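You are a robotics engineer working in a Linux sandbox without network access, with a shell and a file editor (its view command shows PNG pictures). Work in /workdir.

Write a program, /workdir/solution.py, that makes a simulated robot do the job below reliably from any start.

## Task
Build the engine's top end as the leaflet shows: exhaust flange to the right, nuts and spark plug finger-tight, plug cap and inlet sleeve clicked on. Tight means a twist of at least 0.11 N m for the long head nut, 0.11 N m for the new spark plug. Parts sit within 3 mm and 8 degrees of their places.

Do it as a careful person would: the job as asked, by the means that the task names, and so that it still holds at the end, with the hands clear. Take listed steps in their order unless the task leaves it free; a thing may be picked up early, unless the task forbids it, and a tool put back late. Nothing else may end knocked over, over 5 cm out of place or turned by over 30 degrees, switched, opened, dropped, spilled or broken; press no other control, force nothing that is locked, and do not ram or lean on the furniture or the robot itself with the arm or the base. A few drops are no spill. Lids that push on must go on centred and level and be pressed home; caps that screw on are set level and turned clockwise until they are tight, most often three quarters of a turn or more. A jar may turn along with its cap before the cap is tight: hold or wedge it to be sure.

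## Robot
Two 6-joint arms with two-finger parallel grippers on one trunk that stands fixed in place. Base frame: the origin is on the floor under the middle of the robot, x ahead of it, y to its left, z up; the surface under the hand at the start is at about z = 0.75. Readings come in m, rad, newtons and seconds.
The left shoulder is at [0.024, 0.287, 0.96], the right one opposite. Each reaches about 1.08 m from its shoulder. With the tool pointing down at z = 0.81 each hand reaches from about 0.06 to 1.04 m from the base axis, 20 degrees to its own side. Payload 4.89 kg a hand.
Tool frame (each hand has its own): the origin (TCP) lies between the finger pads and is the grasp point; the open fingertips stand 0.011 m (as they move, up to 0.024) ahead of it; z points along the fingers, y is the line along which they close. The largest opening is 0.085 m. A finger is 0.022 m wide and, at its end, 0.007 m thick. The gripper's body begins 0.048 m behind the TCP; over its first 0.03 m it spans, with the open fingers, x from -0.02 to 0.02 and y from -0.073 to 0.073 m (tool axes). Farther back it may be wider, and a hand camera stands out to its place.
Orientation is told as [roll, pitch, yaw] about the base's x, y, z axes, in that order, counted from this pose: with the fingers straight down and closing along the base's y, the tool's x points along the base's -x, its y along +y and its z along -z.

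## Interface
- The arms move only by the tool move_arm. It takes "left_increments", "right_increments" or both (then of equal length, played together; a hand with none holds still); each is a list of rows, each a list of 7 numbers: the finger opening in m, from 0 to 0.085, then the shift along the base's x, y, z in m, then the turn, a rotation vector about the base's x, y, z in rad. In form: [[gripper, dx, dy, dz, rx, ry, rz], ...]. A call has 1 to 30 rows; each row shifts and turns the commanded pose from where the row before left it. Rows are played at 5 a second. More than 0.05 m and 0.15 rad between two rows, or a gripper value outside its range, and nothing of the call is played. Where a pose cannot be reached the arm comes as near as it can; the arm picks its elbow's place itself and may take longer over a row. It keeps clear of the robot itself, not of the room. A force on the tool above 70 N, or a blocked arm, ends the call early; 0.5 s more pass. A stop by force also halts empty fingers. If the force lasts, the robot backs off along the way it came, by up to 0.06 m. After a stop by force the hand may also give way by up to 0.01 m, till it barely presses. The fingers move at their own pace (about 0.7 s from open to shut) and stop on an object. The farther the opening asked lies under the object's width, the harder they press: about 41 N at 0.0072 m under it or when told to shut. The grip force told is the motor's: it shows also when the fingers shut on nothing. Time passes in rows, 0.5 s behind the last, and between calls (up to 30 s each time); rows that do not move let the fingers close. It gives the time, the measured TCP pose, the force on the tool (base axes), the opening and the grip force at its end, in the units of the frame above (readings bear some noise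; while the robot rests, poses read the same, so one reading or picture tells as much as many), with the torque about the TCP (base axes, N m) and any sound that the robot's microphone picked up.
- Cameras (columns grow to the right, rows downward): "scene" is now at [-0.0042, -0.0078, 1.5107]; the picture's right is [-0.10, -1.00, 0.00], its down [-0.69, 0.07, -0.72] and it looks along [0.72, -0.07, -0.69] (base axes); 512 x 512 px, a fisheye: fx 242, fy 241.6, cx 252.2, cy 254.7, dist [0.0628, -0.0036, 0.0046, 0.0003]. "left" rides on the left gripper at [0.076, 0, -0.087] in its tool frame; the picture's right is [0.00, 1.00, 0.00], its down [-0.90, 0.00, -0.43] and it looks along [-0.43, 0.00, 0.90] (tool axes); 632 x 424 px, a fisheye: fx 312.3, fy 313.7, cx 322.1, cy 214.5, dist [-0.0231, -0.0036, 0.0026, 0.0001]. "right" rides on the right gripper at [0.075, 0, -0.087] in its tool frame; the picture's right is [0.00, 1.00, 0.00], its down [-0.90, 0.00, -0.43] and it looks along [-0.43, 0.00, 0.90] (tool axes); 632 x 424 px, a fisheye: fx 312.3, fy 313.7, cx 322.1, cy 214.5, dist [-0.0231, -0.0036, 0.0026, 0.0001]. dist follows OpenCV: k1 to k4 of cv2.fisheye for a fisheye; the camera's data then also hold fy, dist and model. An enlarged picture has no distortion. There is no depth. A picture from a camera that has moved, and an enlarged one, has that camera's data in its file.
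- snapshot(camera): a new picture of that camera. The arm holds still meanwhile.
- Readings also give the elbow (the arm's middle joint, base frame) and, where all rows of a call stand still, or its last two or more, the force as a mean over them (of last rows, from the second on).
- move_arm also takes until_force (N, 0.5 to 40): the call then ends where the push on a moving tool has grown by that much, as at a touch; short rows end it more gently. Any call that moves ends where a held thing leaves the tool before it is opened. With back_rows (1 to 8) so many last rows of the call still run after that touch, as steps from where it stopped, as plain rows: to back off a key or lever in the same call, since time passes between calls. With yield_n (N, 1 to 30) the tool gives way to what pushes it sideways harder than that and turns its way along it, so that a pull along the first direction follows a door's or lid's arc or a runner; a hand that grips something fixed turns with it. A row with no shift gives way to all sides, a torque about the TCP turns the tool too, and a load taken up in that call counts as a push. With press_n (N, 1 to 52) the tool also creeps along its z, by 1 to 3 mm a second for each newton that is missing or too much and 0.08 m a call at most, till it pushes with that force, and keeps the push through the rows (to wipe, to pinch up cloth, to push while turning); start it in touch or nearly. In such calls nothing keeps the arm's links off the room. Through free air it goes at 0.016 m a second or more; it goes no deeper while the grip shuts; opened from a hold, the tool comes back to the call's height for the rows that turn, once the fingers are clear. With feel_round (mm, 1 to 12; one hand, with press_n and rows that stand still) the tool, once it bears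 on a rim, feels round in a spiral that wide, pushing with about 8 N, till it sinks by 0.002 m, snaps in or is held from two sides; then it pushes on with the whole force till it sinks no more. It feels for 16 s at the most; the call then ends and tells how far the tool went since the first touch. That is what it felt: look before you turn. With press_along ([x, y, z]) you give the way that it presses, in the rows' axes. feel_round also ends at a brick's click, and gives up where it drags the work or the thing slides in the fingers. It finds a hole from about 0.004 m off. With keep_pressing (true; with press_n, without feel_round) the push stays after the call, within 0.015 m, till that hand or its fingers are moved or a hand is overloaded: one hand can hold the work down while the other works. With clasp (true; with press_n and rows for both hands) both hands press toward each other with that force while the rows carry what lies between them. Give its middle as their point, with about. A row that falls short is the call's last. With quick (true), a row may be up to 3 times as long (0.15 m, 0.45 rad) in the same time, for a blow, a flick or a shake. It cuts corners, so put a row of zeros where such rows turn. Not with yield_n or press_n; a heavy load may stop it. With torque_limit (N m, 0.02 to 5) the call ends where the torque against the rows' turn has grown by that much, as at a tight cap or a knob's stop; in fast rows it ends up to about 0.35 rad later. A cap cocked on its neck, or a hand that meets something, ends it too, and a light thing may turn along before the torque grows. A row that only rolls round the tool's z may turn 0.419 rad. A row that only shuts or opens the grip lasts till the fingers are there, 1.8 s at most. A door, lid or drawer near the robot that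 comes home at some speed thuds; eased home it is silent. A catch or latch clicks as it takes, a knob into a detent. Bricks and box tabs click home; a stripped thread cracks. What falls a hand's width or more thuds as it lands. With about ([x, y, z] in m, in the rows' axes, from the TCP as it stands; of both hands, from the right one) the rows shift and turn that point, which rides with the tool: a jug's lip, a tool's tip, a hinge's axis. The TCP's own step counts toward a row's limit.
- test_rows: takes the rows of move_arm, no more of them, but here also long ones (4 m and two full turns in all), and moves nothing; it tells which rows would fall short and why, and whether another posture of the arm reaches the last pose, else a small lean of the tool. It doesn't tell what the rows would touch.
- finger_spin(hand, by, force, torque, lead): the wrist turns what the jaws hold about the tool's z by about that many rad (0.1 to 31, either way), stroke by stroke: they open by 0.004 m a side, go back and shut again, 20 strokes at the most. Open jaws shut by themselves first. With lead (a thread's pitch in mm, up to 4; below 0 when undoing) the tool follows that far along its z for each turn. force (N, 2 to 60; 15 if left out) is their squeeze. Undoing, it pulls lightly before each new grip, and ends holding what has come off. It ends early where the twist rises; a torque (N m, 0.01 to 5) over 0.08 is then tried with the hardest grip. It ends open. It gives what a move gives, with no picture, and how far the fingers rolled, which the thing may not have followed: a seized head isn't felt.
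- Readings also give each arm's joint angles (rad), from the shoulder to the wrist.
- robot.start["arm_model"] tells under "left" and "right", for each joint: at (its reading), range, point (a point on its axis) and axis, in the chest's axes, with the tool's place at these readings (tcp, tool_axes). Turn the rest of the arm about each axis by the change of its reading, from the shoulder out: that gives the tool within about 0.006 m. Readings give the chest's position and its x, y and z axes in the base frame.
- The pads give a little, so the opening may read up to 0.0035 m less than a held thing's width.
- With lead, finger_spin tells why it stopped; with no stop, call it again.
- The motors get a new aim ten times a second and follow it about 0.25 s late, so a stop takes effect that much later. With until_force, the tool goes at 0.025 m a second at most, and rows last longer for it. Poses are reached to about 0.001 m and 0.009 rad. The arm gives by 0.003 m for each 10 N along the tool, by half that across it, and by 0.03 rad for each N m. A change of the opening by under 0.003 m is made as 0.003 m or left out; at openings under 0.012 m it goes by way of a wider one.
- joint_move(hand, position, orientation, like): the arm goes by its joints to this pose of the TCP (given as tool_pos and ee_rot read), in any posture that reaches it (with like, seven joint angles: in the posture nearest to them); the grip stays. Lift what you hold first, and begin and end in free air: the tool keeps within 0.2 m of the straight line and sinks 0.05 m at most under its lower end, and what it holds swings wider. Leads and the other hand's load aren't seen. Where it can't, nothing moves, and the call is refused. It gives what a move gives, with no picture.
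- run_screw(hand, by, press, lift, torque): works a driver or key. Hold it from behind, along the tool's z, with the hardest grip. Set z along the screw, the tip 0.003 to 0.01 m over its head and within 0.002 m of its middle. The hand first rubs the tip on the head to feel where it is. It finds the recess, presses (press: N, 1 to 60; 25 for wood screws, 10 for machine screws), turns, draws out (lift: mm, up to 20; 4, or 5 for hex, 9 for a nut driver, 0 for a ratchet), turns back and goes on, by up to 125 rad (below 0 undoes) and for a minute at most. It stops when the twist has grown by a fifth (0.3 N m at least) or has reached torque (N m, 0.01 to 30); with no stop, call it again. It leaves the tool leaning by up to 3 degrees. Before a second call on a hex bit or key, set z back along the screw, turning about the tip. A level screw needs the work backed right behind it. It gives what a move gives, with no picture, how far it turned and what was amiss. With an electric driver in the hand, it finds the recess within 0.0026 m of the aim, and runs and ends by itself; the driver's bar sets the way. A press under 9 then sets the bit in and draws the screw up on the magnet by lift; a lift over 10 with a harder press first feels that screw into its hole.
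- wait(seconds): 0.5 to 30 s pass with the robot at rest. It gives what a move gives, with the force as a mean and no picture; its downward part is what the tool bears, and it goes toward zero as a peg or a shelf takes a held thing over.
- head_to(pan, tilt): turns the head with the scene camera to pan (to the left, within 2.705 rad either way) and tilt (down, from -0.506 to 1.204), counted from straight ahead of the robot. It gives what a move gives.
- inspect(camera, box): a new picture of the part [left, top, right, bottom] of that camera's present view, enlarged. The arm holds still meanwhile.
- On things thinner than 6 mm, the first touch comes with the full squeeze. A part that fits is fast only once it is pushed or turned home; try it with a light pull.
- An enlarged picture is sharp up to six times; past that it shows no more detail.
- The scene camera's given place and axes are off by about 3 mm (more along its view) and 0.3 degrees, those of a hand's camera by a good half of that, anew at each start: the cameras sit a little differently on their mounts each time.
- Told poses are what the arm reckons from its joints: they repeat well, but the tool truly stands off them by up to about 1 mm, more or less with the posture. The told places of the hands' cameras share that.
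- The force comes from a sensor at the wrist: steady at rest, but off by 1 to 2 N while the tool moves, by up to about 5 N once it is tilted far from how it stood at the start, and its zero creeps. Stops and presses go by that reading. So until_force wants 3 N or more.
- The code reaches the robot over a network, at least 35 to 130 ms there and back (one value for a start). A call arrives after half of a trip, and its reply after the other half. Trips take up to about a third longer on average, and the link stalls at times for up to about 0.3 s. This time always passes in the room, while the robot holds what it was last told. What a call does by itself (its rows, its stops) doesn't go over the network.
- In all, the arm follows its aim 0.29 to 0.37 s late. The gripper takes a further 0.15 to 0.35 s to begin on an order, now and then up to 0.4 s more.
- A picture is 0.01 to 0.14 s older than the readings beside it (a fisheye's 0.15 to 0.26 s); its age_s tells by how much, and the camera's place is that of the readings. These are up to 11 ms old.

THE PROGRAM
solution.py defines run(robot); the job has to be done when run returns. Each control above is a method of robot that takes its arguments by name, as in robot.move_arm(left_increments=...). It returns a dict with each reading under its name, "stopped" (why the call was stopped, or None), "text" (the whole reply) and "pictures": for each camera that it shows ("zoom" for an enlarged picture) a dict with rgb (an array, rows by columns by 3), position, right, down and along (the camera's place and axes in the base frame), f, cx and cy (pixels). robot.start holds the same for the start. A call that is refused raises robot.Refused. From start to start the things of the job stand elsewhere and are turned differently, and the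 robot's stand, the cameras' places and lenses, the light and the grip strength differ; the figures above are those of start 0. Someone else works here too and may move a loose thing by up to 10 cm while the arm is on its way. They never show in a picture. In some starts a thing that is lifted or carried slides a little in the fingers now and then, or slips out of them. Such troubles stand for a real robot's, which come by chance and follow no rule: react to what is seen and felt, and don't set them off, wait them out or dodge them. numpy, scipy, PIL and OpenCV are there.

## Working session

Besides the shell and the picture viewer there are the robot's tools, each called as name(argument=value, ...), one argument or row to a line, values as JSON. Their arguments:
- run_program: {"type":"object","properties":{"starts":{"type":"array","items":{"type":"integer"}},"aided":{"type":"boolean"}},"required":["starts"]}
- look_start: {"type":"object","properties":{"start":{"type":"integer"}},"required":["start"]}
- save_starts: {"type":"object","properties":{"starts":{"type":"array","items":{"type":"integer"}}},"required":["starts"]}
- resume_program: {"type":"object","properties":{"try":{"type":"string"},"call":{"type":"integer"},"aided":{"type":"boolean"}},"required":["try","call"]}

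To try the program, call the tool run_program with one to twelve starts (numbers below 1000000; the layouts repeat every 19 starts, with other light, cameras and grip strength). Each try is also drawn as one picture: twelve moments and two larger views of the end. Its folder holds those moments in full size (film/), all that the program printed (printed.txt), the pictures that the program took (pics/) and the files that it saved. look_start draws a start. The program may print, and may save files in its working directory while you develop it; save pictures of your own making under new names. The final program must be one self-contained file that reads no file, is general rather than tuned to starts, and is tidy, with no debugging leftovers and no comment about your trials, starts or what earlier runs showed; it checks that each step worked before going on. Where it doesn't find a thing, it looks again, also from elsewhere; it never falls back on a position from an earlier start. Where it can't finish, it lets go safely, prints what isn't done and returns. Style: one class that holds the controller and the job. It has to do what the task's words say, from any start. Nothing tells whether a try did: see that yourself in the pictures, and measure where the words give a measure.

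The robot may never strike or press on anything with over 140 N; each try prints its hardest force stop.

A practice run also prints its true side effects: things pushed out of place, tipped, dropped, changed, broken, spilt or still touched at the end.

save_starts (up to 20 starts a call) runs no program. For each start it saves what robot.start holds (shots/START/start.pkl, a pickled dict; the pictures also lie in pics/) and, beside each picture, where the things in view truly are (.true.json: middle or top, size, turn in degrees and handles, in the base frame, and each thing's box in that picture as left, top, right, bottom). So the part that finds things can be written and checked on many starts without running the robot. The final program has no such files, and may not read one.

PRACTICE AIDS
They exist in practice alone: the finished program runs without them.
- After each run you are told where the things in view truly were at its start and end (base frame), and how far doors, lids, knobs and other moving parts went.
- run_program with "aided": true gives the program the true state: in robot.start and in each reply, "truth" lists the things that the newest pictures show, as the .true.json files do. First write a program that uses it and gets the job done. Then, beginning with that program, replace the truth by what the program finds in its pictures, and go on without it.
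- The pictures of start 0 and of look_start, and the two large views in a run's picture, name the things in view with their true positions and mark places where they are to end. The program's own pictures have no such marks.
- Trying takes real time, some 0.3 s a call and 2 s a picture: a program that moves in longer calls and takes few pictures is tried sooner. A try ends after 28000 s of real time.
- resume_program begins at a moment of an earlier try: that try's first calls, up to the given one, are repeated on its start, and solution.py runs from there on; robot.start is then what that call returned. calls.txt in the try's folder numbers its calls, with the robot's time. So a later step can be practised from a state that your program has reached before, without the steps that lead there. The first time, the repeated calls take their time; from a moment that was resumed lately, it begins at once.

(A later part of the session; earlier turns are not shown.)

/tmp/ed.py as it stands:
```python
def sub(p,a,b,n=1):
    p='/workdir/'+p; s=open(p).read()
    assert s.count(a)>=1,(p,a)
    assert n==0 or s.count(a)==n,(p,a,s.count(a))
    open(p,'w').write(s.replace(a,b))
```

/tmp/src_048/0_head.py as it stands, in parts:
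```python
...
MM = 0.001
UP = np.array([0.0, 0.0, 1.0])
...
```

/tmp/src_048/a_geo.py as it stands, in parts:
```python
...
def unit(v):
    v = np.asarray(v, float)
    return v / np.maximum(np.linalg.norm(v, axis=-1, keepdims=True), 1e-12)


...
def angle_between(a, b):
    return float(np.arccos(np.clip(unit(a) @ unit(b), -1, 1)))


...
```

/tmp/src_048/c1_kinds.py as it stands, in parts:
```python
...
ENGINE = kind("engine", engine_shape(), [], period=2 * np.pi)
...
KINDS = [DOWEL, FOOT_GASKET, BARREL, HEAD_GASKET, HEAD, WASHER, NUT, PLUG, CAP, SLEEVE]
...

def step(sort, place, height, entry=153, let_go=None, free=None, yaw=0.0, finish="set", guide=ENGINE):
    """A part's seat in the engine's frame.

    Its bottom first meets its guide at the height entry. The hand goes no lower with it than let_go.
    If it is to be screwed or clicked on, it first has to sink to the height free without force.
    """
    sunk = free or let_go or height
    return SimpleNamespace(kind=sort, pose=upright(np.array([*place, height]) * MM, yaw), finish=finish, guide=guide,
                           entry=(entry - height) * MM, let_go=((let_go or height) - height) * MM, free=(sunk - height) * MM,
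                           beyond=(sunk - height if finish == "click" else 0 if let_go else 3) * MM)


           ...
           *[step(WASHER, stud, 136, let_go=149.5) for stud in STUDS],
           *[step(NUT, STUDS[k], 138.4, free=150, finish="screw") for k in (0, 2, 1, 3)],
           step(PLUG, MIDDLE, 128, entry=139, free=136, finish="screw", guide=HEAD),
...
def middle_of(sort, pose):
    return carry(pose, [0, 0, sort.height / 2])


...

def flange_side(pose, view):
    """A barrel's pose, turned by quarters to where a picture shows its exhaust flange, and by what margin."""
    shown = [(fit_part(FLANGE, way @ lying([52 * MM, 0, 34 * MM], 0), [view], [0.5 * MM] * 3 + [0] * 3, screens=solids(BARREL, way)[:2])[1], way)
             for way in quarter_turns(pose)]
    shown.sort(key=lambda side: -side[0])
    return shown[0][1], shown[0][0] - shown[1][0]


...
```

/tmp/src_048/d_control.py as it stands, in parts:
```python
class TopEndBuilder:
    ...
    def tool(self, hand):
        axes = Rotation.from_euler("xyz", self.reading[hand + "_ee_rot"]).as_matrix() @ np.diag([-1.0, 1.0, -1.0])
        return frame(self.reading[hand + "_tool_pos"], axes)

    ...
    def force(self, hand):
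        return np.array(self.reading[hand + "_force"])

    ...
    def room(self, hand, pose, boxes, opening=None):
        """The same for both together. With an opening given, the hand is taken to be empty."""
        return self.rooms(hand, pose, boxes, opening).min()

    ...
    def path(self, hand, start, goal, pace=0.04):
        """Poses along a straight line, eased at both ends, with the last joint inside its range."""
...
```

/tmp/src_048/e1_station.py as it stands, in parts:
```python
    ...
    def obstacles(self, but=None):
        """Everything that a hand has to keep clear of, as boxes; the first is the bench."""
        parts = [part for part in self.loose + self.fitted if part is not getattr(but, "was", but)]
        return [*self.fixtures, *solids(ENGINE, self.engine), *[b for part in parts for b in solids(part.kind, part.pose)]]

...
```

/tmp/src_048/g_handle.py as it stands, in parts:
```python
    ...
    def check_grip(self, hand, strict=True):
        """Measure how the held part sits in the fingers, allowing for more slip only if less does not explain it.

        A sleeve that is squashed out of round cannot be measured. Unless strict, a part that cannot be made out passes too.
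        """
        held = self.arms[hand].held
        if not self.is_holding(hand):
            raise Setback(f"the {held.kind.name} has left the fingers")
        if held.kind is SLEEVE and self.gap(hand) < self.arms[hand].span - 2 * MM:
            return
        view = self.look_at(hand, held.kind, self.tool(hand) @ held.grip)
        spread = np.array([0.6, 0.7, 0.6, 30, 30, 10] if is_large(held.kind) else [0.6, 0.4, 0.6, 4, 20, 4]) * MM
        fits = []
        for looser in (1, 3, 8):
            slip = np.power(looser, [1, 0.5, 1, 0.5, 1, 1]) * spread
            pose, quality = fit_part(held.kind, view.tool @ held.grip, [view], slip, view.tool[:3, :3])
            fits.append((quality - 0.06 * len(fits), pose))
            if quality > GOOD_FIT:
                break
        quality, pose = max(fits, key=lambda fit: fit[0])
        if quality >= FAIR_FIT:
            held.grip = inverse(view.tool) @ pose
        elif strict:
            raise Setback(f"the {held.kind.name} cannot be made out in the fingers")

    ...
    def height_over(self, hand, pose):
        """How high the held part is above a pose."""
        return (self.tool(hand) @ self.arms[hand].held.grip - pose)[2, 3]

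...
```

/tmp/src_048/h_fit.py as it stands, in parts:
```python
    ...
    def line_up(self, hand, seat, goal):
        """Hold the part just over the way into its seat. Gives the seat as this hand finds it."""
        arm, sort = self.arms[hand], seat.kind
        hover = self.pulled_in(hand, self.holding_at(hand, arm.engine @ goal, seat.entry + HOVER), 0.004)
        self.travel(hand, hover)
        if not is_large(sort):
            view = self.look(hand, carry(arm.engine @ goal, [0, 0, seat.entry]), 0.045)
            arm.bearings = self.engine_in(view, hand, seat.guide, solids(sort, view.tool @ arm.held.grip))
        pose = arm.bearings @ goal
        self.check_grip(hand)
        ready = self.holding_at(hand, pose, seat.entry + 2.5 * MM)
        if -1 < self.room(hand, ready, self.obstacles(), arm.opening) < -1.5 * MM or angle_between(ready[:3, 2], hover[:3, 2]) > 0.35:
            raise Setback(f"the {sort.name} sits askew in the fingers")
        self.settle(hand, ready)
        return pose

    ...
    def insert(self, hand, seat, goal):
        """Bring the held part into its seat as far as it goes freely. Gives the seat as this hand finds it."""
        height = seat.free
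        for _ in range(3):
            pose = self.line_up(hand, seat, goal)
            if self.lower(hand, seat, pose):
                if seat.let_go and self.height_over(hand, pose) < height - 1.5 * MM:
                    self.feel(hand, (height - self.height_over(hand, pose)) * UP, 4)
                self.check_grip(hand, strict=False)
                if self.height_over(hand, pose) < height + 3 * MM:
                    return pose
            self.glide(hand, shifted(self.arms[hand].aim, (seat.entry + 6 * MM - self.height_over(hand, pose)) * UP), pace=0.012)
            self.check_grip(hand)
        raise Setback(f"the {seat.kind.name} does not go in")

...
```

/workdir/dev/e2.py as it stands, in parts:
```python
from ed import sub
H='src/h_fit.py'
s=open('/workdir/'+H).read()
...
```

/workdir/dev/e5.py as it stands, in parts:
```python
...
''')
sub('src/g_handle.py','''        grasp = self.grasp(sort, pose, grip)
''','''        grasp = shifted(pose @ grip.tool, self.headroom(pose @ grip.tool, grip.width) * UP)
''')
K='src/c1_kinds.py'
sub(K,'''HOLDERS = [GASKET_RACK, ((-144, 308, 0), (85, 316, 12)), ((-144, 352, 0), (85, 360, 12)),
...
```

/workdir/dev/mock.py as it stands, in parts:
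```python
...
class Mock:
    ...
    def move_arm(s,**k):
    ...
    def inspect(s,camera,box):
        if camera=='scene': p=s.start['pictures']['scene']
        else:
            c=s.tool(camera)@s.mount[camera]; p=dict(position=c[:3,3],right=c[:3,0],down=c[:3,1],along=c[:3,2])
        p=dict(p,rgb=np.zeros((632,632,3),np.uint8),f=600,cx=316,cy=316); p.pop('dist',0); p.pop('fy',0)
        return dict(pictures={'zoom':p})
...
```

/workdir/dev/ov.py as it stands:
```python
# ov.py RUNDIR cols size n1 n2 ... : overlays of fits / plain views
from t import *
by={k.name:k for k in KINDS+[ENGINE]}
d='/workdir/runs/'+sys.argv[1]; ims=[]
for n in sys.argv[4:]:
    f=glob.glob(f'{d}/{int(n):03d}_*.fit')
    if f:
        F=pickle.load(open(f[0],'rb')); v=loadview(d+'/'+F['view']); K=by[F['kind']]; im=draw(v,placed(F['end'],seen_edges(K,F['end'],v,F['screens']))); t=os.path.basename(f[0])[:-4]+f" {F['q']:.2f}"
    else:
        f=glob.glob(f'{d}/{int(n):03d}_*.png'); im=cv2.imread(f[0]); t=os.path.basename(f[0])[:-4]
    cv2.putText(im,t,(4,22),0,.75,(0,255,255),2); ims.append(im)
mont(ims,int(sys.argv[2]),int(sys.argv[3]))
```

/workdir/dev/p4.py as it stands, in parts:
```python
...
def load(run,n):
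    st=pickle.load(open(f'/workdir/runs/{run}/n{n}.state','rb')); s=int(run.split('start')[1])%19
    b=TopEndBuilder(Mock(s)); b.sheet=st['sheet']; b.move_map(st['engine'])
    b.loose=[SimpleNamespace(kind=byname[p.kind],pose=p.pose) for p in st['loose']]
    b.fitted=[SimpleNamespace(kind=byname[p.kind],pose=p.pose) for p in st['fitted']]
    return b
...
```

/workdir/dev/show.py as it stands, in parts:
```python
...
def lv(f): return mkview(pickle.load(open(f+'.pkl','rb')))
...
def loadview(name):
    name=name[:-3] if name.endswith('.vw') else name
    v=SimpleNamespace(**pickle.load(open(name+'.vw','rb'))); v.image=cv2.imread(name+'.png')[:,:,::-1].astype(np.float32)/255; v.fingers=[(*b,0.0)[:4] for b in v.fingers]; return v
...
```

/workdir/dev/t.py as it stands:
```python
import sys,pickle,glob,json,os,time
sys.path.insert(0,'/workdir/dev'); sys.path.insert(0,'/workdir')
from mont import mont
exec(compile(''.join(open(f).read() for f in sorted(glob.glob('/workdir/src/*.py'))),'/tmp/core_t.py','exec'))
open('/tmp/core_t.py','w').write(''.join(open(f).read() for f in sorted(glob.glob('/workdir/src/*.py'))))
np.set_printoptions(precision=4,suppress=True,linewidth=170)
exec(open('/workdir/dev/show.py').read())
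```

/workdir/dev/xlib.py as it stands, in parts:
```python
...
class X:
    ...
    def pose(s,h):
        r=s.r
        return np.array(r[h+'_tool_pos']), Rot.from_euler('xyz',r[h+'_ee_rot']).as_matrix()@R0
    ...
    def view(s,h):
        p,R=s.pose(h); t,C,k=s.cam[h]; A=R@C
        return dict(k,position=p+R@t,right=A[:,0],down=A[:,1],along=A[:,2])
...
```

```bash
cd /workdir; sed -n 310,420p runs/048_start94/printed.txt | grep -v "fit_in_seat" | cut -c1-200; cd dev; python3 ov.py 048_start94 4 380 130 131 133 135 136 139 167 170
```

```text
    stock 186 at [ -25. -198.] + nut[39, -118]1.1 -
    fit 187_nut_measure q 0.74 d [-0.1 -0.4 -0.8] t [3.7 0.  0. ]
  pick long head nut right at [ -26.9 -197.5    6.4] lean 30 w 15/24 cost 1.5 -> (array([ -70.3, -219.9,    0. ]), '')
    fit 188_nut_measure q 0.79 d [-0.2 -0.4  0.2] t [0. 0. 0.]
 955.3 #417 r until_force=6: tcp [ -29.4 -209.2   27.2] F [-0.3 -0.6 -0.4] gap 24.4/0.0 
 958.2 #419 r jaws 3.0: tcp [ -29.5 -209.1   27.3] F [-0.3 -0.6 -0.4] gap 14.8/42.8 
    fit 189_nut_check_grip q 0.67 d [-0.3 -0.7 -0.1] t [-0.   0.6 -0. ]
    fit 190_nut_check_grip q 0.53 d [0.2 0.3 0.1] t [ 0.  -0.4  0. ]
    fit 191_nut_check_grip q 0.55 d [-0.   0.3  0.3] t [-0.  -0.6 -0.1]
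    fit 192_nut_check_grip q 0.78 d [-3.7  0.2  5.8] t [-0.  -4.5 -0.1]
 970.1 #425 r until_force=3: tcp [ -76.  -196.1   21.8] part [ -69.7 -220.5   -6.4] F [ 0.7 -2.8  2.6] gap 14.8/43.5 stopped in row 13 (right hand): FORCE
 973.0 #427 r jaws 19.8: tcp [ -75.9 -196.1   22.9] part [ -69.6 -220.5   -5.3] F [ 0.5 -3.   1.8] gap 20.0/0.0 
    stock 193 at [ -70. -220.] + nut[23, -118]1.1 - nut[39, -118]1.1
    fit 194_nut_measure q 0.50 d [ 0.2  0.1 -0. ] t [-0.   0.   0.1]
  pick long head nut right at [ -70.1 -217.4   12. ] lean 0 w 13/22 cost 1.2 -> seat
    fit 195_nut_measure q 0.53 d [-0.9 -0.5 -0.1] t [-0.  -0.   0.3]
 987.8 #435 r until_force=6: tcp [ -71.7 -217.5   38.5] F [-0.1 -0.6 -0.4] gap 22.8/0.3 
 990.7 #437 r jaws 1.0: tcp [ -71.7 -217.5   38.6] F [-0.1 -0.8 -0.5] gap 12.7/43.0 
    fit 196_nut_check_grip q 0.56 d [-0.5  0.6 -0.3] t [0. 0. 0.]
    fit 197_engine_engine_in q 0.91 d [-0.9 -0.3 -0. ] t [0. 0. 0.]
    fit 198_nut_check_grip q 0.51 d [0.2 0.  0.2] t [ 0.  -0.3  0. ]
    fit 199_nut_check_grip q 0.56 d [-0.1 -0.   0.3] t [-0.1 -1.8 -0. ]
1004.8 #445 r settled [ 0.2  0.  -0.3]: tcp [ 31.9  31.5 193.9] part [ 31.8  32.1 155.2] F [-0.7 -1.3 -1.1] gap 12.7/42.8 
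1006.7 #446 r until_force=5: tcp [ 31.8  31.5 189.7] part [ 31.7  32.1 151. ] F [ 0.6 -1.   0.3] gap 12.7/42.9 stopped in row 6 (right hand): FORCE
    fit 200_nut_check_grip q 0.48 d [-0. -0.  0.] t [ 0.  -0.3  0. ]
    fit 201_nut_check_grip q 0.54 d [-0.4 -0.   0.3] t [ 0.  -1.4  0. ]
    fit 202_nut_check_grip q 0.56 d [-0.7 -0.2  0.7] t [-0.3 -1.  -0.1]
1028.5 #448 r spin: tcp [ 32.1  32.3 186.5] part [ 32.5  32.9 147.8] F [ 0.  -1.4 -0.1] gap 0.0/34.9 heard: thud, thud | fingers rolled: 3.84 | strokes: 2 | stopped: the grip shut on nothing
    fit 203_engine_engine_in q 0.70 d [ 1.1 -0.1  0. ] t [0. 0. 0.]
    fit 208_engine_engine_in q 0.78 d [ 1.   0.7 -0.1] t [0. 0. 0.]
    fit 213_engine_engine_in q 0.80 d [ 0.6 -0.6  0.1] t [ 0. -0.  0.]
  SEAT long head nut None
Trying again: the long head nut is not in its place.
1058.7 #459 r jaws 89.8: tcp [ 49.6  31.3 263.2] F [-0.4 -0.6 -0.5] gap 84.8/0.0 
    stock 218 at [  23. -118.] + - nut[23, -118]1.1
    fit 219_nut_measure q 0.05 d [-0.2 -0.2 -0. ] t [ 0. -0.  0.]
    stock 220 at [  39. -104.] + -
    fit 221_nut_measure q 0.80 d [-0.1  0.7 -0.6] t [-1.1  0.  -0. ]
  pick long head nut right at [  38.7 -105.4    6.4] lean 17 w 24/33 cost 3.6 -> (array([  89.8, -172.1,    6.5]), 'L')
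    fit 222_nut_measure q 0.85 d [-0.1  0.1 -0. ] t [ 0.9 -0.  -0. ]
1077.7 #470 r until_force=6: tcp [  39.4 -112.    25.9] F [-0.3 -0.9 -0.3] gap 33.2/0.1 
1080.8 #472 r jaws 12.0: tcp [  39.4 -112.    26. ] F [-0.1 -0.3 -0.2] gap 23.9/42.5 
    fit 223_nut_check_grip q 0.71 d [-0.2 -0.1 -0. ] t [-0.  0.  0.]
    fit 224_nut_check_grip q 0.60 d [-0.  -0.1  0.1] t [ 0.  -0.4 -0. ]
1092.1 #478 r until_force=3: tcp [  84.1 -159.8   26. ] part [  91.1 -171.3    6.3] F [-0.4 -1.3  0.7] gap 23.9/42.7 stopped in row 9 (right hand): FORCE
1095.0 #480 r jaws 28.9: tcp [  84.1 -159.5   27.1] part [  90.9 -171.     7.3] F [-1.  -1.4 -0.8] gap 29.3/0.0 
    stock 225 at [  90. -160.] + nut[72, -98]0.8 -
    fit 226_nut_measure q 0.91 d [-0.1 -0.6 -1.2] t [-1.7 -0.   0. ]
  pick long head nut right at [  90.  -159.8    6.4] lean 30 w 15/24 cost 1.2 -> (array([  89.8, -160.1,    0. ]), '')
    fit 227_nut_measure q 0.76 d [-0.2 -0.6  0.4] t [-0.2  0.   0. ]
1109.8 #488 r until_force=6: tcp [  90.6 -172.5   27.3] F [-0.2 -0.6 -0.4] gap 23.9/0.0 
1112.9 #490 r jaws 3.0: tcp [  90.7 -172.6   27.4] F [-0.2 -0.8 -0.3] gap 14.8/42.7 
    fit 228_nut_check_grip q 0.71 d [-0.4 -0.2 -0. ] t [0.  1.1 0. ]
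    fit 229_nut_check_grip q 0.70 d [0.4 0.4 0.4] t [ 0.   0.4 -0. ]
1128.1 #497 r until_force=3: tcp [  89.8 -181.5   24.6] part [  90.1 -160.    -0.2] F [ 0.7 -0.4  1.2] gap 14.8/42.9 stopped in row 9 (right hand): FORCE
1131.0 #499 r jaws 19.8: tcp [  89.6 -181.3   25.2] part [  89.9 -160.1    0.2] F [ 0.8 -0.9  0. ] gap 19.6/0.0 
    stock 230 at [  90. -160.] + nut[69, -95]0.8 - nut[72, -98]0.8
    fit 231_nut_measure q 0.48 d [ 0.2  0.2 -0. ] t [-0.   0.   0.1]
  pick long head nut right at [  89.9 -159.2   12. ] lean 0 w 13/22 cost 1.5 -> seat
    fit 232_nut_measure q 0.52 d [-0.4 -0.2 -0.1] t [ 0.  -0.  -0.4]
1146.5 #507 r until_force=6: tcp [  89.6 -158.6   38.8] F [-0.2 -0.7  0.2] gap 22.4/0.0 
1149.6 #509 r jaws 1.0: tcp [  89.6 -158.6   38.9] F [-0.2 -1.1  0.1] gap 12.7/43.2 
    fit 233_nut_check_grip q 0.41 d [0.  0.4 0. ] t [0. 0. 0.]
    fit 234_nut_check_grip q 0.45 d [-0.6  0.5  0.5] t [-0.  -0.8  0. ]
    fit 235_nut_check_grip q 0.64 d [-1.8  0.7  2.4] t [-0.3 -0.2  0.4]
    fit 236_engine_engine_in q 0.91 d [-1.1 -0.4 -0. ] t [0. 0. 0.]
    fit 237_nut_check_grip q 0.71 d [ 0. -0.  0.] t [-0.  0. -0.]
1163.9 #518 r settled [-0.1  0.2 -0.8]: tcp [ 31.1  30.5 196. ] part [ 31.5  32.1 154.7] F [ 0.1 -1.2 -0.5] gap 12.7/42.8 
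1165.9 #519 r until_force=5: tcp [ 31.2  30.4 192.3] part [ 31.6  32.  151. ] F [-0.2 -1.5  0.9] gap 12.7/42.8 stopped in row 6 (right hand): FORCE
    fit 238_nut_check_grip q 0.66 d [-0.2 -0.1 -0.1] t [-0. -0. -0.]
1230.5 #521 r spin: tcp [ 31.6  32.9 188.7] part [ 31.1  31.6 147.5] F [-0.6 -1.5 -0.4] gap 20.0/0.1 fingers rolled: 16.406 | strokes: 6
    fit 239_nut_screw_down q 0.81 d [ 1.4 -0.5 -6.2] t [ 0.   0.  -1.5]
1295.6 #524 r spin: tcp [ 31.6  32.6 179.3] F [-0.2 -1.4 -0.4] gap 20.0/0.0 fingers rolled: 15.708 | strokes: 6
    fit 240_nut_screw_down q 0.77 d [ 1.1 -0.8 -0.9] t [ 0.   0.  -0.3]
1352.6 #526 r spin: tcp [ 31.9  33.2 177.4] F [-0.5 -1.  -0.7] gap 20.0/0.1 fingers rolled: 9.442 | strokes: 6 | stopped: the twist at the wrist rose to the torque asked for
    fit 241_engine_engine_in q 0.75 d [ 0.9 -0.2  0. ] t [0. 0. 0.]
  SEAT long head nut (array([-0.3, -0.2,  0.1]), np.float64(0.3))
STATE n11 call 530 clock 1362.8
===== 11 long head nut
    stock 243 at [ 69. -95.] + nut[157, 28]1.3 - nut[69, -95]0.8
    fit 244_nut_measure q 0.08 d [-0.1  1.1  0. ] t [-0. -0.  0.]
    stock 245 at [157.  28.] + nutL[160, 49]1.4 -
    fit 246_nut_measure q 0.13 d [-0.2 -1.8 -0.2] t [ 0.  0. -0.]
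  pick long head nut right at [152.7  27.   12. ] lean 17 w 13/22 cost 1.0 -> (array([130. , -20.2,   0. ]), '')
    fit 247_nut_measure q 0.13 d [1.3 0.2 0.2] t [-0.   0.   0.1]
Trying again: the long head nut is not as it was seen.
1391.1 #541 r jaws 27.0: tcp [148.5  21.2  62.3] F [-1.  -0.7 -0.5] gap 27.2/0.1 
    stock 248 at [153.  27.] + - nut[153, 27]1.2
    fit 249_nut_measure q 0.00 d [0. 0. 0.] t [0. 0. 0.]
    stock 250 at [163.  48.] + -
    fit 251_nut_measure q 0.86 d [-0.1 -1.  -0. ] t [2.2 0.  0. ]
  pick long head nut right at [160.5  48.8   6.4] lean 30 w 15/24 cost 2.1 -> (array([129.9, -40.2,   0. ]), '')
    fit 252_nut_measure q 0.81 d [-0.3  0.4  0.7] t [0. 0. 0.]
1439.2 #556 r until_force=6: tcp [159.1  36.6  26.2] F [-0.8 -0.2  0.4] gap 24.4/0.1 
1442.3 #558 r jaws 3.0: tcp [159.2  36.7  26.4] F [-0.2 -0.4  0.2] gap 14.8/42.7 
    fit 253_nut_check_grip q 0.63 d [-0.2 -0.6 -0.1] t [-0.   0.4  0. ]
    fit 254_nut_check_grip q 0.58 d [0.3 0.3 0.3] t [-0.  -0.1 -0. ]
1460.3 #565 r until_force=3: tcp [124.7 -60.6  23.2] part [130.4 -40.9  -0.3] F [-0.2 -0.6  1.1] gap 14.8/42.4 stopped in row 9 (right hand): FORCE
1463.4 #567 r jaws 19.8: tcp [124.4 -60.7  24.3] part [130.1 -41.1   0.7] F [ 0.1 -1.1  0.1] gap 19.6/0.1 
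    stock 255 at [130. -40.] + -
    fit 256_nut_measure q 0.64 d [ 0.2  0.8 -0. ] t [ 0.  -0.  -1.2]
  pick long head nut right at [129.3 -40.2  12. ] lean 0 w 13/22 cost 0.5 -> seat
```

View /tmp/m.png

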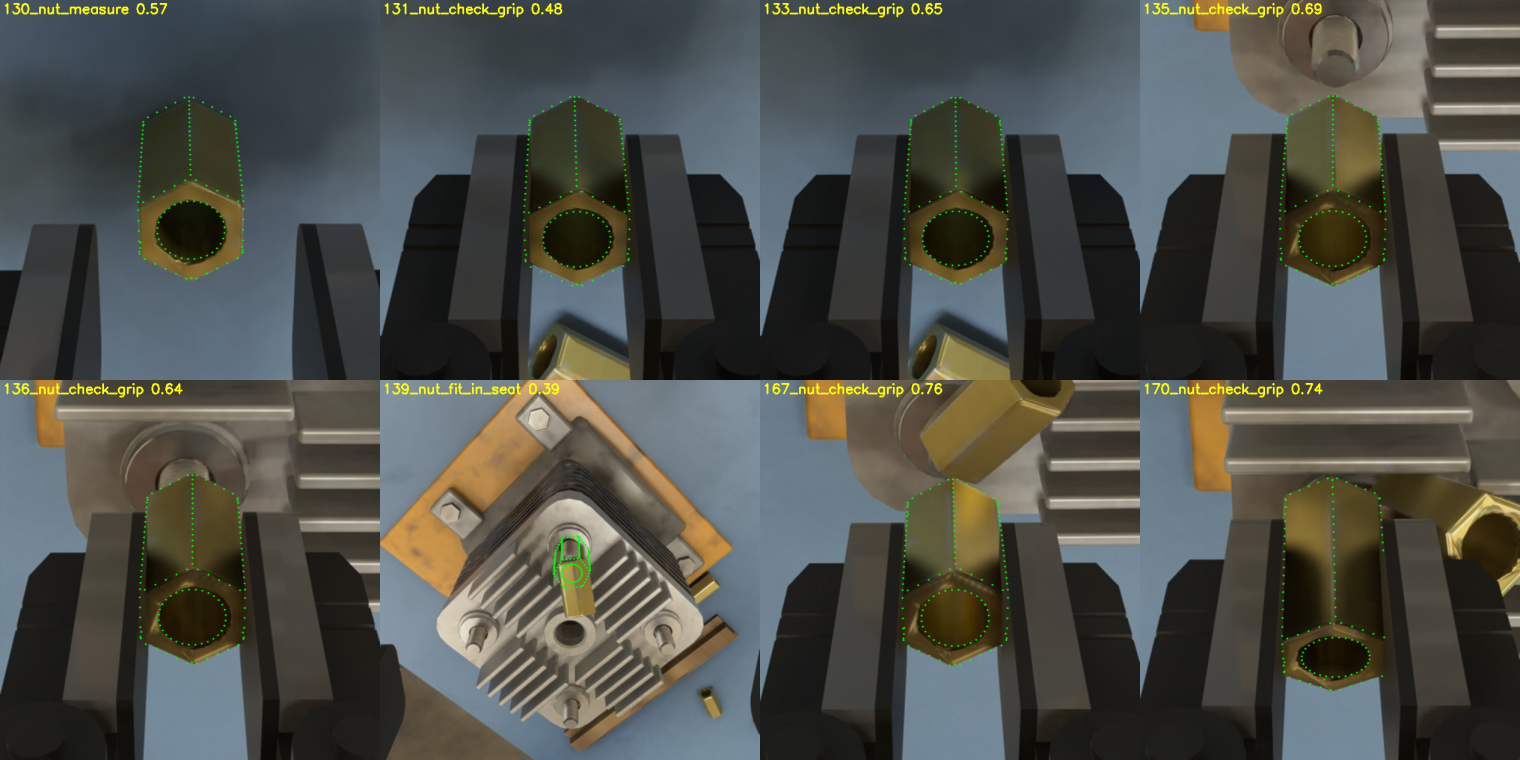

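```bash
cd /workdir; cat > dev/g2.py <<'E'
import glob,re,numpy as np,sys
rows=[]
for f in sorted(glob.glob('/workdir/runs/0[34][6789]_*/printed.txt')):
    L=open(f).read().split('\n'); kind=''; hist=[]; spun=False
    for l in L:
        if l.startswith('====='): kind=l.split()[-1]
        if 'settled' in l: hist=[]; spun=False
        m=re.search(r'part \[ *(\S+) +(\S+) +(\S+) *\] F \[ *(\S+) +(\S+) +(\S+) *\]',l)
        if m and ('until_force=5' in l or 'feel_round' in l): hist.append((('F' if 'until' in l else 'R')+('s' if 'FORCE' in l else ''),float(m[3]),float(m[6])))
        if ' spin:' in l and not spun and kind==sys.argv[1]:
            spun=True; rows.append((f.split('/')[3],hist,'nothing' in l,re.search(r'rolled: (\S+)',l)[1]))
z=np.array([r[1][-1][1] for r in rows if r[1]])
print(len(rows),np.histogram(z,np.arange(np.floor(z.min()),z.max()+1,.5)))
for r in rows:
    if r[2] or len(r[1])!=1 or r[1][-1][1]>np.median(z)+.9: print(r)
E
python3 dev/g2.py nut; python3 dev/g2.py plug | cut -c1-200
```

```text
198 (array([ 2,  6, 14, 74, 74, 18,  2,  0,  3,  1,  0,  1,  2,  1]), array([145. , 145.5, 146. , 146.5, 147. , 147.5, 148. , 148.5, 149. ,
       149.5, 150. , 150.5, 151. , 151.5, 152. ]))
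('036_start39', [('Fs', 152.6, 0.7), ('R', 146.9, 1.8)], False, '19.722')
('036_start45', [('Fs', 153.0, -0.3), ('R', 146.4, 0.7)], False, '19.722')
('036_start45', [('Fs', 153.3, -0.4), ('R', 146.9, 0.2)], False, '19.722')
('039_start51', [('Fs', 153.4, 1.6), ('R', 146.6, 2.3)], False, '17.104')
('039_start51', [('Fs', 153.2, 1.4), ('R', 146.7, 1.9)], False, '19.548')
('039_start52', [('Fs', 152.9, 0.7), ('R', 146.4, 0.4)], False, '19.548')
('039_start55', [('Fs', 152.1, -1.1), ('R', 145.0, -0.7)], False, '19.548')
('039_start55', [('Fs', 153.1, -0.9), ('R', 147.0, -0.3)], False, '19.722')
('039_start55', [('Fs', 152.7, -0.2), ('R', 146.4, 0.1)], False, '19.548')
('039_start55', [('Fs', 153.1, -0.6), ('R', 147.0, 0.2)], False, '19.722')
('039_start57', [('Fs', 153.1, 0.9), ('R', 146.7, 0.6)], False, '19.548')
('046_start53', [('Fs', 153.1, 0.3), ('R', 146.5, 0.5)], False, '19.722')
('046_start62', [('Fs', 153.6, 0.5), ('R', 147.2, 1.0)], False, '19.722')
('046_start64', [('F', 148.3, -0.2)], False, '19.722')
('046_start66', [('Fs', 152.4, -0.2), ('R', 145.8, 0.6)], False, '19.548')
('046_start68', [('Fs', 153.1, 2.2), ('R', 146.7, 1.7)], False, '19.548')
('046_start70', [('F', 149.1, 0.5)], False, '17.104')
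('046_start71', [('F', 148.4, 0.0)], False, '19.722')
('047_start72', [('Fs', 152.9, 0.6), ('R', 146.3, 1.1)], False, '19.548')
('047_start72', [('Fs', 153.5, 0.6), ('R', 147.2, 0.5)], False, '19.722')
('047_start72', [('Fs', 153.3, 0.8), ('R', 146.5, 0.9)], False, '19.722')
('047_start73', [('Fs', 156.7, 0.7), ('R', 150.5, 0.6)], False, '19.722')
('047_start75', [('Fs', 153.4, 1.6), ('R', 146.8, 0.8)], False, '19.548')
('047_start76', [('Fs', 152.0, 0.9), ('R', 145.5, 1.1)], False, '19.548')
('047_start78', [('Fs', 153.4, 0.4), ('R', 146.9, 0.7)], False, '19.722')
('047_start79', [('Fs', 151.8, 0.8), ('R', 146.5, 2.2)], False, '19.548')
('047_start79', [('Fs', 153.1, 1.7), ('R', 146.2, 2.6)], False, '19.548')
('047_start80', [('Fs', 153.8, 1.1), ('R', 147.5, 2.1)], False, '19.722')
('047_start83', [('Fs', 149.6, -0.1)], False, '19.722')
('047_start83', [('Fs', 152.0, -0.1), ('R', 145.9, 0.6)], False, '19.722')
('047_start83', [('Fs', 153.0, 0.0), ('R', 146.3, -0.3)], False, '19.722')
('048_start84', [('Fs', 153.4, 0.6), ('R', 146.9, 0.5)], False, '19.548')
('048_start85', [('Fs', 153.0, 1.5), ('R', 146.4, 2.0)], False, '19.548')
('048_start85', [('Fs', 152.8, 0.5), ('R', 146.3, 1.2)], False, '19.548')
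('048_start86', [('Fs', 149.4, 0.5)], False, '19.722')
('048_start87', [('Fs', 149.0, -0.9)], False, '19.548')
('048_start87', [('Fs', 153.3, -0.4), ('R', 147.2, 0.4)], False, '19.722')
('048_start89', [('Fs', 151.9, 0.2), ('R', 145.5, 0.8)], False, '17.104')
('048_start91', [('Fs', 153.2, 1.1), ('R', 146.6, 1.8)], False, '19.722')
('048_start94', [('Fs', 151.5, 0.1)], True, '3.84')
('048_start94', [('Fs', 152.7, 0.2), ('R', 145.2, 1.0)], True, '3.84')
('048_start94', [('Fs', 151.0, 0.3)], True, '3.84')
('048_start94', [('Fs', 151.0, 0.9)], False, '16.406')
('048_start94', [('Fs', 152.2, 1.4), ('R', 145.8, 1.4)], False, '17.279')
('048_start95', [('Fs', 151.6, -0.1), ('R', 145.5, -0.4)], False, '19.722')
48 (array([ 0, 13, 28,  5,  1,  1,  0]), array([134. , 134.5, 135. , 135.5, 136. , 136.5, 137. , 137.5]))
('036_start43', [('Fs', 136.9, 0.0)], False, '10.838')
('039_start51', [('Fs', 136.3, 1.0)], False, '14.329')
```

```bash
cd /workdir; python3 - <<'E'
import sys; sys.path.insert(0,'/workdir/dev')
from ed import sub
f='src/c1_kinds.py'
sub(f,'''def step(sort, place, height, entry=153, let_go=None, free=None, yaw=0.0, finish="set", guide=ENGINE):''',
'''def step(sort, place, height, entry=153, let_go=None, free=None, beyond=3.0, yaw=0.0, finish="set", guide=ENGINE):''')
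sub(f,'''it first has to sink to the height free without force.
''','''it first has to sink to the height free without force.
    Where nothing stops it, the hand takes it on by beyond.
''')
sub(f,'0 if let_go else 3) * MM)','0 if let_go else beyond) * MM)')
sub(f,'138.4, free=150, finish="screw")','138.4, free=148.5, beyond=1.5, finish="screw")')
sub(f,'''def flange_side(pose, view):''','''def mere_depth(sort, start, pose, eye):
    """How far a fit has taken a part along the line of sight, beyond what a shift in the picture bears out."""
    ray, shift = unit(middle_of(sort, start) - eye), middle_of(sort, pose) - middle_of(sort, start)
    return max(abs(shift @ ray) - 2 * np.linalg.norm(np.cross(shift, ray)), 0)


def flange_side(pose, view):''')
f='src/g_handle.py'
sub(f,'''            fits.append((quality - 0.06 * len(fits), pose))
''','''            doubt = min(0.1 * mere_depth(held.kind, view.tool @ held.grip, pose, view.pose[:3, 3]) / MM, 0.25) if fits else 0
            fits.append((quality - 0.06 * len(fits) - doubt, pose))
''')
f='src/h_fit.py'
sub(f,'''        if -1 < self.room(hand, ready, self.obstacles(), arm.opening) < -1.5 * MM or angle_between(ready[:3, 2], hover[:3, 2]) > 0.35:
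''','''        askew = angle_between(ready[:3, 2], hover[:3, 2]) > 0.35 or (seat.finish == "screw" and angle_between(ready[:3, 2], -UP) > 0.17)
        if askew or -1 < self.room(hand, ready, self.obstacles(), arm.opening) < -1.5 * MM:
''')
sub(f,'''                if self.height_over(hand, pose) < height + 3 * MM:
                    return pose
''','''                aside = np.linalg.norm((self.tool(hand) @ self.arms[hand].held.grip - pose)[:2, 3])
                if self.height_over(hand, pose) < height + 3 * MM and aside < 4.5 * MM:
                    return pose
''')
E
cat > dev/g3.py <<'E'
# how the new doubt changes check_grip; lateral offsets at the end of insertion
from t import *
import re
BY={k.name:k for k in KINDS}
n=ch=0
for d in sorted(glob.glob('/workdir/runs/04[678]_*')):
    groups=[]
    for f in sorted(glob.glob(d+'/*check_grip.fit')):
        F=pickle.load(open(f,'rb')); F['f']=f
        if groups and groups[-1][0]['view']==F['view']: groups[-1].append(F)
        else: groups.append([F])
    for G in groups:
        n+=1
        if len(G)==1: continue
        v=lv(d+'/'+G[0]['view']) if 0 else None
        k=BY[G[0]['kind']]; A=G[0]['axes']; mid=middle_of(k,G[0]['start'])
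        eye=loadview(d+'/'+G[0]['view']).pose[:3,3] if 'loadview' in globals() else None
        old=[F['q']-.06*i for i,F in enumerate(G)]
        new=[F['q']-.06*i-(min(.1*mere_depth(k,F['start'],F['end'],eye)/MM,.25) if i else 0) for i,F in enumerate(G)]
        a,b=np.argmax(old),np.argmax(new)
        if a!=b or (max(old)>=.3)!=(max(new)>=.3):
            ch+=1; print(d[-11:],G[0]['view'],np.round([F['q'] for F in G],2),a,b,np.round(A.T@(middle_of(k,G[a]['end'])-mid)*1000,1),np.round(A.T@(middle_of(k,G[b]['end'])-mid)*1000,1),round(max(new),2))
print(n,ch)
E
cat dev/show.py | head -30
```

```text
def mkview(pic):
    return make_view(pic)
def lv(f): return mkview(pickle.load(open(f+'.pkl','rb')))
def movedview(v,d):
    return SimpleNamespace(**{**vars(v),'pose':v.pose@frame(d[:3],turn(d[3:6]))})
def dumpview(v,name,**extra):
    d={k:x for k,x in vars(v).items() if k not in('image','features')}; d.update(extra)
    cv2.imwrite(name+'.png',(np.clip(v.image,0,1)*255+0.5).astype(np.uint8)[:,:,::-1]); pickle.dump(d,open(name+'.vw','wb'))
def loadview(name):
    name=name[:-3] if name.endswith('.vw') else name
    v=SimpleNamespace(**pickle.load(open(name+'.vw','rb'))); v.image=cv2.imread(name+'.png')[:,:,::-1].astype(np.float32)/255; v.fingers=[(*b,0.0)[:4] for b in v.fingers]; return v
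def draw(v,edges,s=1,col=(0,255,0),im=None):
    if im is None:
        im=(np.clip(v.image,0,1)*255).astype(np.uint8)[:,:,::-1].copy()
        if s!=1: im=cv2.resize(im,None,fx=s,fy=s,interpolation=cv2.INTER_CUBIC)
    for p in project(v,edges[:,:3]):
        if np.all(abs(p)<5000): cv2.circle(im,tuple(np.round(((p+0.5)*s-0.5)*16).astype(int)),16,col,-1,cv2.LINE_AA,4)
    return im
def drawpart(v,sort,pose,**k): return draw(v,placed(pose,seen_edges(sort,pose,v)),**k)
def ortho(v,pose,half,step,grid=None):
    im=np.nan_to_num(sample(v,project(v,plan_grid(pose,half,step))))[::-1,::-1,::-1]
    im=(np.clip(im,0,1)*255).astype(np.uint8).copy(); n=im.shape[0]
    if grid:
        for k in range(-int(half/grid),int(half/grid)+1):
            p=int(round((n-1)/2-k*grid/step))
            o=im.copy(); cv2.line(o,(p,0),(p,n),(0,255,255),1); cv2.line(o,(0,p),(n,p),(0,255,255),1); im=cv2.addWeighted(o,0.25,im,0.75,0)
            cv2.putText(im,f'{k*grid*1000:.0f}',(p+1,n-4),0,0.35,(0,255,255),1); cv2.putText(im,f'{k*grid*1000:.0f}',(1,p-2),0,0.35,(0,255,255),1)
    return im
def truth_pose(t,K):
    c=np.array(t['centre']); yaw=np.radians(t['yaw'])
```

```bash
cd /workdir/dev; timeout 400 python3 g3.py; cd ..; python3 - <<'E'
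import glob,re,numpy as np
# lateral offset of the part at the last lowering row, per kind
from collections import defaultdict
S=defaultdict(list)
for f in sorted(glob.glob('runs/04[678]_*/printed.txt')):
    kind='';last=None;st=None
    for l in open(f):
        if l.startswith('====='): kind=l.split()[-1]
        m=re.search(r'part \[ *(\S+) +(\S+) +(\S+) *\]',l)
        if m and 'settled' in l: st=np.array([float(m[1]),float(m[2])]); last=None
        elif m and st is not None and ('until_force=5' in l or 'feel_round' in l): last=np.array([float(m[1]),float(m[2])])
        elif last is not None and ('jaws' in l or 'spin' in l): S[kind].append(np.linalg.norm(last-st)); last=st=None
for k,v in S.items(): print(k,len(v),np.round(np.sort(v)[-5:],1))
E
```

```text
046_start53 238_cap_check_grip [0.51 0.61] 1 0 [-1.4  0.4  1.4] [-0.5  0.3  0.2] 0.51
046_start62 214_plug_check_grip [0.54 0.69] 1 0 [-1.5 -0.7  2. ] [ 0.1 -0.2  0.1] 0.54
046_start66 179_nut_check_grip [0.51 0.5  0.63] 2 0 [ 1.8  0.3 -3.1] [0.1 0.4 0.1] 0.51
046_start67 308_cap_check_grip [0.54 0.65] 1 0 [-0.5  0.1  1. ] [0.1 0.1 0.2] 0.54
047_start73 200_nut_check_grip [0.52 0.53 0.71] 2 0 [-3.9  0.6  5.9] [0.  0.4 0. ] 0.52
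047_start73 226_nut_check_grip [0.48 0.48 0.6 ] 2 0 [ 1.7  0.4 -3.5] [-0.2  0.2 -0.1] 0.48
047_start78 203_nut_check_grip [0.55 0.64] 1 0 [-0.3 -0.1  1. ] [0.3 0.4 0.2] 0.55
047_start78 234_cap_check_grip [0.51 0.73] 1 0 [-1.1  0.2  1.6] [-0.   0.   0.4] 0.51
047_start79 151_nut_check_grip [0.52 0.54 0.68] 2 0 [-2.9 -0.   4. ] [-0.2  0.  -0. ] 0.52
048_start84 153_nut_check_grip [0.54 0.54 0.7 ] 2 0 [-3.8  0.1  5. ] [-0.3 -0.  -0.1] 0.54
048_start88 259_cap_check_grip [0.49 0.7 ] 1 0 [-1.2  0.4  2.1] [0.1 0.6 0.5] 0.49
048_start94 131_nut_check_grip [0.48 0.5  0.65] 2 0 [-1.5  0.3  1.8] [-0.3  0.3 -0.1] 0.48
048_start94 190_nut_check_grip [0.53 0.55 0.78] 2 0 [-3.7  0.2  5.8] [0.2 0.3 0.1] 0.53
048_start94 233_nut_check_grip [0.41 0.45 0.64] 2 0 [-1.8  0.7  2.4] [0.  0.4 0. ] 0.41
048_start94 285_nut_check_grip [0.51 0.59] 1 0 [-0.4 -0.1  1. ] [-0.  -0.1  0.1] 0.51
048_start94 345_cap_check_grip [0.49 0.54 0.66] 2 0 [-1.3 -0.5  1.9] [-0.1 -0.5  0.3] 0.49
2124 16
dowel 71 [1.7 1.8 2.  2.1 2.2]
gasket 68 [1.2 1.5 1.7 1.7 1.9]
barrel 34 [1.1 1.2 2.2 3.3 3.3]
head 33 [0.8 1.  1.2 1.3 1.7]
washer 132 [0.9 0.9 1.9 2.1 2.5]
nut 134 [2.1 2.1 2.5 2.5 8. ]
plug 32 [1.1 1.1 1.3 1.3 1.5]
cap 32 [1.2 1.5 1.6 1.6 1.6]
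sleeve 32 [1.6 1.9 2.5 3.1 3.5]
```

```bash
cd /workdir; grep -A1 "fit 202_nut_check" runs/047_start73/printed.txt | cut -c1-150;  grep -A1 "fit 153_nut_check" runs/047_start79/printed.txt | cut -c1-150; grep -A1 "fit 155_nut_check" runs/048_start84/printed.txt | cut -c1-150; grep -h -B3 -A1 "jaws 16\.[0-9]" runs/048_start8[5-8]/printed.txt | grep -v fit | cut -c1-210 | head -30; grep -h feel_round runs/04[678]_*/printed.txt | python3 -c "
import sys,re,numpy as np
for l in sys.stdin:
    m=re.search(r'F \[ *(\S+) +(\S+) +(\S+) *\]',l)
    if np.hypot(float(m[1]),float(m[2]))>12: print(l[:215].rstrip())
"; cat dev/res.py dev/state.txt
```

```text
    fit 202_nut_check_grip q 0.71 d [-3.9  0.6  5.9] t [ 0.1 -3.7  0.6]
 691.0 #335 r until_force=3: tcp [-107.1 -221.7   22.1] part [ -89.  -240.2   -6.2] F [-1.   1.7  2.4] gap 15.2/33.1 stopped in row 13 (right hand): F
    fit 153_nut_check_grip q 0.68 d [-2.9 -0.   4. ] t [-0.  -1.9  1.1]
1083.9 #386 r until_force=3: tcp [-117.1 -196.6   23. ] part [-110.6 -220.    -4.9] F [-2.5 -5.3  2.8] gap 15.0/31.2 stopped in row 13 (right hand): F
    fit 155_nut_check_grip q 0.70 d [-3.8  0.1  5. ] t [-0.  -3.5 -0. ]
 923.4 #366 r until_force=3: tcp [-121.7 -218.7   24.5] part [-110.1 -239.1   -4.7] F [-0.6 -2.3 -2.9] gap 14.7/43.1 stops so far: 1, the hardest at 8
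 168.7 #64 r jaws 16.5: tcp [-41.1  40.4  77.4] part [-33.3  32.8  48.1] F [ 0.9  0.1 -0.9] gap 16.3/0.1 
--
 230.0 #89 r until_force=5: tcp [ 34.1 -41.4  76.6] part [ 31.9 -33.3  48. ] F [-0.7 -1.2  2.2] gap 11.5/37.9 stopped in row 7 (right hand): FORCE
 232.1 #91 r jaws 16.5: tcp [ 34.  -41.4  76.5] part [ 31.9 -33.4  47.9] F [-0.9 -1.1  1.4] gap 16.3/0.0 
--
 184.7 #71 r jaws 16.6: tcp [-34.6  43.7  77.6] part [-32.   33.5  48.3] F [ 0.1 -0.4  0.4] gap 16.8/0.0 
--
 242.9 #95 r jaws 16.6: tcp [ 33.1 -46.1  76.3] part [ 33.2 -32.5  47.8] F [-0.3  0.1  0.1] gap 16.5/0.1 
--
1780.9 #598 r until_force=3: tcp [ -64.6 -238.5   52.7] part [ -69.5 -219.9   -1.2] F [-0.2  0.5  0.9] gap 11.9/36.9 stopped in row 9 (right hand): FORCE
1784.0 #600 r jaws 16.9: tcp [ -64.7 -238.4   53.8] part [ -69.6 -219.9   -0.1] F [-0.1  0.4 -0.3] gap 16.5/0.0 
    stock 249 at [ -70. -220.] + -
--
 158.5 #59 r jaws 16.8: tcp [-34.8  43.3  78.2] part [-32.1  33.2  48.9] F [-0.9 -0.4 -0.4] gap 16.7/0.0 
--
 212.0 #85 r jaws 16.8: tcp [ 37.9 -41.   77.7] part [ 33.2 -32.7  48.1] F [ 1.1  0.7 -0.2] gap 16.7/0.0 
--
 975.7 #390 r : tcp [ -39.3 -109.3  160.3] part [ -39.7 -110.   121.3] F [-0.7  0.  -0.8] gap 0.0/24.7 stopped in row 9 (right hand): the held thing left the tool
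Trying again: the right arm stopped in row 9 (right hand): the held thing left the tool; the commanded pose is now the measured one.
 978.7 #392 r jaws 16.0: tcp [ -39.2 -109.2  160.2] part [ -39.6 -109.8  121.2] F [-0.3 -0.3 -1.1] gap 16.0/0.0 
    stock 202 at [ -40. -110.] + nutL[-63, -111]1.5 -
--
1266.6 #473 r jaws 1.0: tcp [ 130.8 -118.5   38.7] F [ 0.  -0.6 -0.4] gap 13.3/31.1 
1268.3 #474 r : tcp [ 130.8 -118.8   66.3] part [ 129.8 -119.5   27.5] F [-0.4 -0.1 -1.3] gap 0.0/25.0 stopped in row 5 (right hand): the held thing left the tool
Trying again: the right arm stopped in row 5 (right hand): the held thing left the tool; the commanded pose is now the measured one.
1271.2 #476 r jaws 16.0: tcp [ 130.8 -118.8   66.3] part [ 129.8 -119.5   27.5] F [-0.4  0.1 -1.3] gap 16.0/0.0 
    stock 230 at [ 130. -120.] + nutL[124, -101]2.0 -
--
 161.1 #64 r jaws 16.5: tcp [-39.1  44.5  76.9] part [-32.6  33.5  47.8] F [-1.3  0.3  0.6] gap 16.3/0.1 
--
1963.9 #619 r press_n=8 feel_round=3: tcp [-86.2  -1.   82.2] part [-82.4   0.4  43.3] F [12.2  3.2  4.4] gap 35.0/14.3 the right tool went since the first touch: [-0.0025, -0.0012, -0.0014]
 348.9 #139 l press_n=8 feel_round=3: tcp [ -0.6  40.4 133.7] part [ 0.3 -1.6 50. ] F [ 8.4 -9.3 -3.2] gap 25.9/30.8 the left tool went since the first touch: [-0.0005, 0.0011, -0.0021]
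 181.1 #61 r press_n=8 feel_round=3: tcp [-37.1  40.6  76.7] part [-31.9  31.4  47. ] F [39.2 19.3 10.8] gap 11.5/43.0 the right tool went since the first touch: [-0.0005, 0.0002, -0.001]
def run(robot):
    state=open('/workdir/dev/state.txt').read().strip()
    b=X(robot,'/workdir/runs/'+state+'.state')
    b.reading=b.robot.wait(seconds=0.5)
    try:
        for seat in LEAFLET[len(b.fitted):]: b.install(seat)
    except (Setback,Unfinished) as e: print('STOPPED',e)
    for h in HANDS: b.park(h)
020_start0/n2
```

```bash
cd /workdir; cat > solution.py <<'E'
import numpy as np
def run(robot):
    def say(r,w): print(w,r['clock'],r['right_tool_pos'],r['right_force'],r['right_moment'],r['right_finger_gap'],r['right_finger_force'],r['stopped'])
    say(robot.start,'start')
    robot.inspect(camera='right',box=[220,150,430,360])
    for k in range(8):
        r=robot.move_arm(right_increments=[[0.0165,0,0,0.003,0,0,0]]*2+[[0.0165,0,0,0,0,0,0]],until_force=12); say(r,k)
        robot.inspect(camera='right',box=[220,150,430,360])
E
```

```text
(no output)
```

resume_program(
  try="048_start84",
  call=63,
  aided=true,
)

```text
start 84: the program ran to its end; ended at 195 s after 17 calls; force stops 0; side effects: none; picture: runs/049_start84/film.png
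truly, at the start (base frame, m): green foot gasket middle [0.805, 0.265, 0.763], turned -90.0 degrees; cylinder barrel middle [0.688, 0.127, 0.785], turned -94.0 degrees; copper head gasket middle [0.682, 0.265, 0.763], turned -90.0 degrees; cylinder head middle [0.835, 0.134, 0.765], turned -18.0 degrees; hollow dowel middle [0.733, -0.427, 0.758], turned 68.0 degrees; head washer middle [0.743, -0.218, 0.763], turned -90.0 degrees; head washer middle [0.651, -0.218, 0.763], turned -90.0 degrees; head washer middle [0.697, -0.218, 0.763], turned -90.0 degrees; head washer middle [0.789, -0.218, 0.763], turned -90.0 degrees; long head nut middle [0.656, -0.309, 0.756], turned 41.0 degrees; long head nut middle [0.736, -0.283, 0.756], turned 39.0 degrees; long head nut middle [0.895, -0.291, 0.756], turned -82.0 degrees; long head nut middle [0.828, -0.333, 0.756], turned 43.0 degrees; new spark plug middle [0.81, -0.476, 0.76], turned 151.0 degrees; red plug cap middle [0.88, -0.393, 0.76], turned -15.0 degrees; inlet sleeve middle [0.749, -0.361, 0.766], turned 42.0 degrees
truly, at the end (base frame, m): green foot gasket middle [0.805, 0.265, 0.763], turned -90.0 degrees; cylinder barrel middle [0.688, 0.127, 0.785], turned -94.0 degrees; copper head gasket middle [0.682, 0.265, 0.763], turned -90.0 degrees; cylinder head middle [0.835, 0.134, 0.765], turned -18.0 degrees; hollow dowel middle [0.856, -0.213, 0.758], turned 58.0 degrees; hollow dowel middle [0.742, -0.038, 0.806], turned -152.0 degrees; head washer middle [0.743, -0.218, 0.763], turned -90.0 degrees; head washer middle [0.651, -0.218, 0.763], turned -90.0 degrees; head washer middle [0.697, -0.218, 0.763], turned -90.0 degrees; head washer middle [0.789, -0.218, 0.763], turned -90.0 degrees; long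 head nut middle [0.656, -0.309, 0.756], turned 41.0 degrees; long head nut middle [0.736, -0.283, 0.756], turned 39.0 degrees; long head nut middle [0.895, -0.291, 0.756], turned -82.0 degrees; long head nut middle [0.828, -0.333, 0.756], turned 43.0 degrees; new spark plug middle [0.81, -0.476, 0.76], turned 151.0 degrees; red plug cap middle [0.88, -0.393, 0.76], turned -15.0 degrees
start 183.8 [0.7382, -0.0288, 0.8274] [0.7, -0.9, -2.3] [0.01, 0.01, 0.02] 0.0168 0.2 None
0 185.0 [0.7358, -0.0304, 0.8254] [3.1, 0.2, -1.8] [0.08, -0.04, 0.08] 0.0173 1.7 stopped in row 3 (right hand): the force on the tool changed by as much as was asked; the commanded pose now lies on the row's line, as far along as the tool got
1 186.5 [0.7355, -0.0303, 0.8297] [4.4, 0.3, -4.2] [0.04, -0.02, 0.07] 0.0173 2.9 None
2 187.9 [0.7357, -0.0308, 0.8356] [6.4, -0.6, -6.4] [0.03, 0.12, 0.05] 0.0173 2.7 None
3 189.3 [0.7356, -0.0303, 0.8423] [4.8, -0.9, -5.3] [0.04, 0.01, 0.06] 0.0173 2.1 None
4 190.8 [0.7357, -0.0305, 0.8478] [4.9, -0.4, -6.0] [0.05, 0.03, 0.06] 0.0173 1.9 None
5 192.2 [0.7358, -0.0307, 0.8536] [5.8, 0.3, -5.8] [0.02, 0.11, 0.02] 0.0173 2.3 None
6 193.6 [0.7356, -0.0304, 0.86] [5.2, 0.4, -5.4] [0.04, 0.05, 0.05] 0.0173 2.5 None
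7 195.1 [0.7358, -0.0306, 0.8662] [4.1, -1.1, -5.1] [0.03, 0.0, 0.08] 0.0173 2.1 None
```

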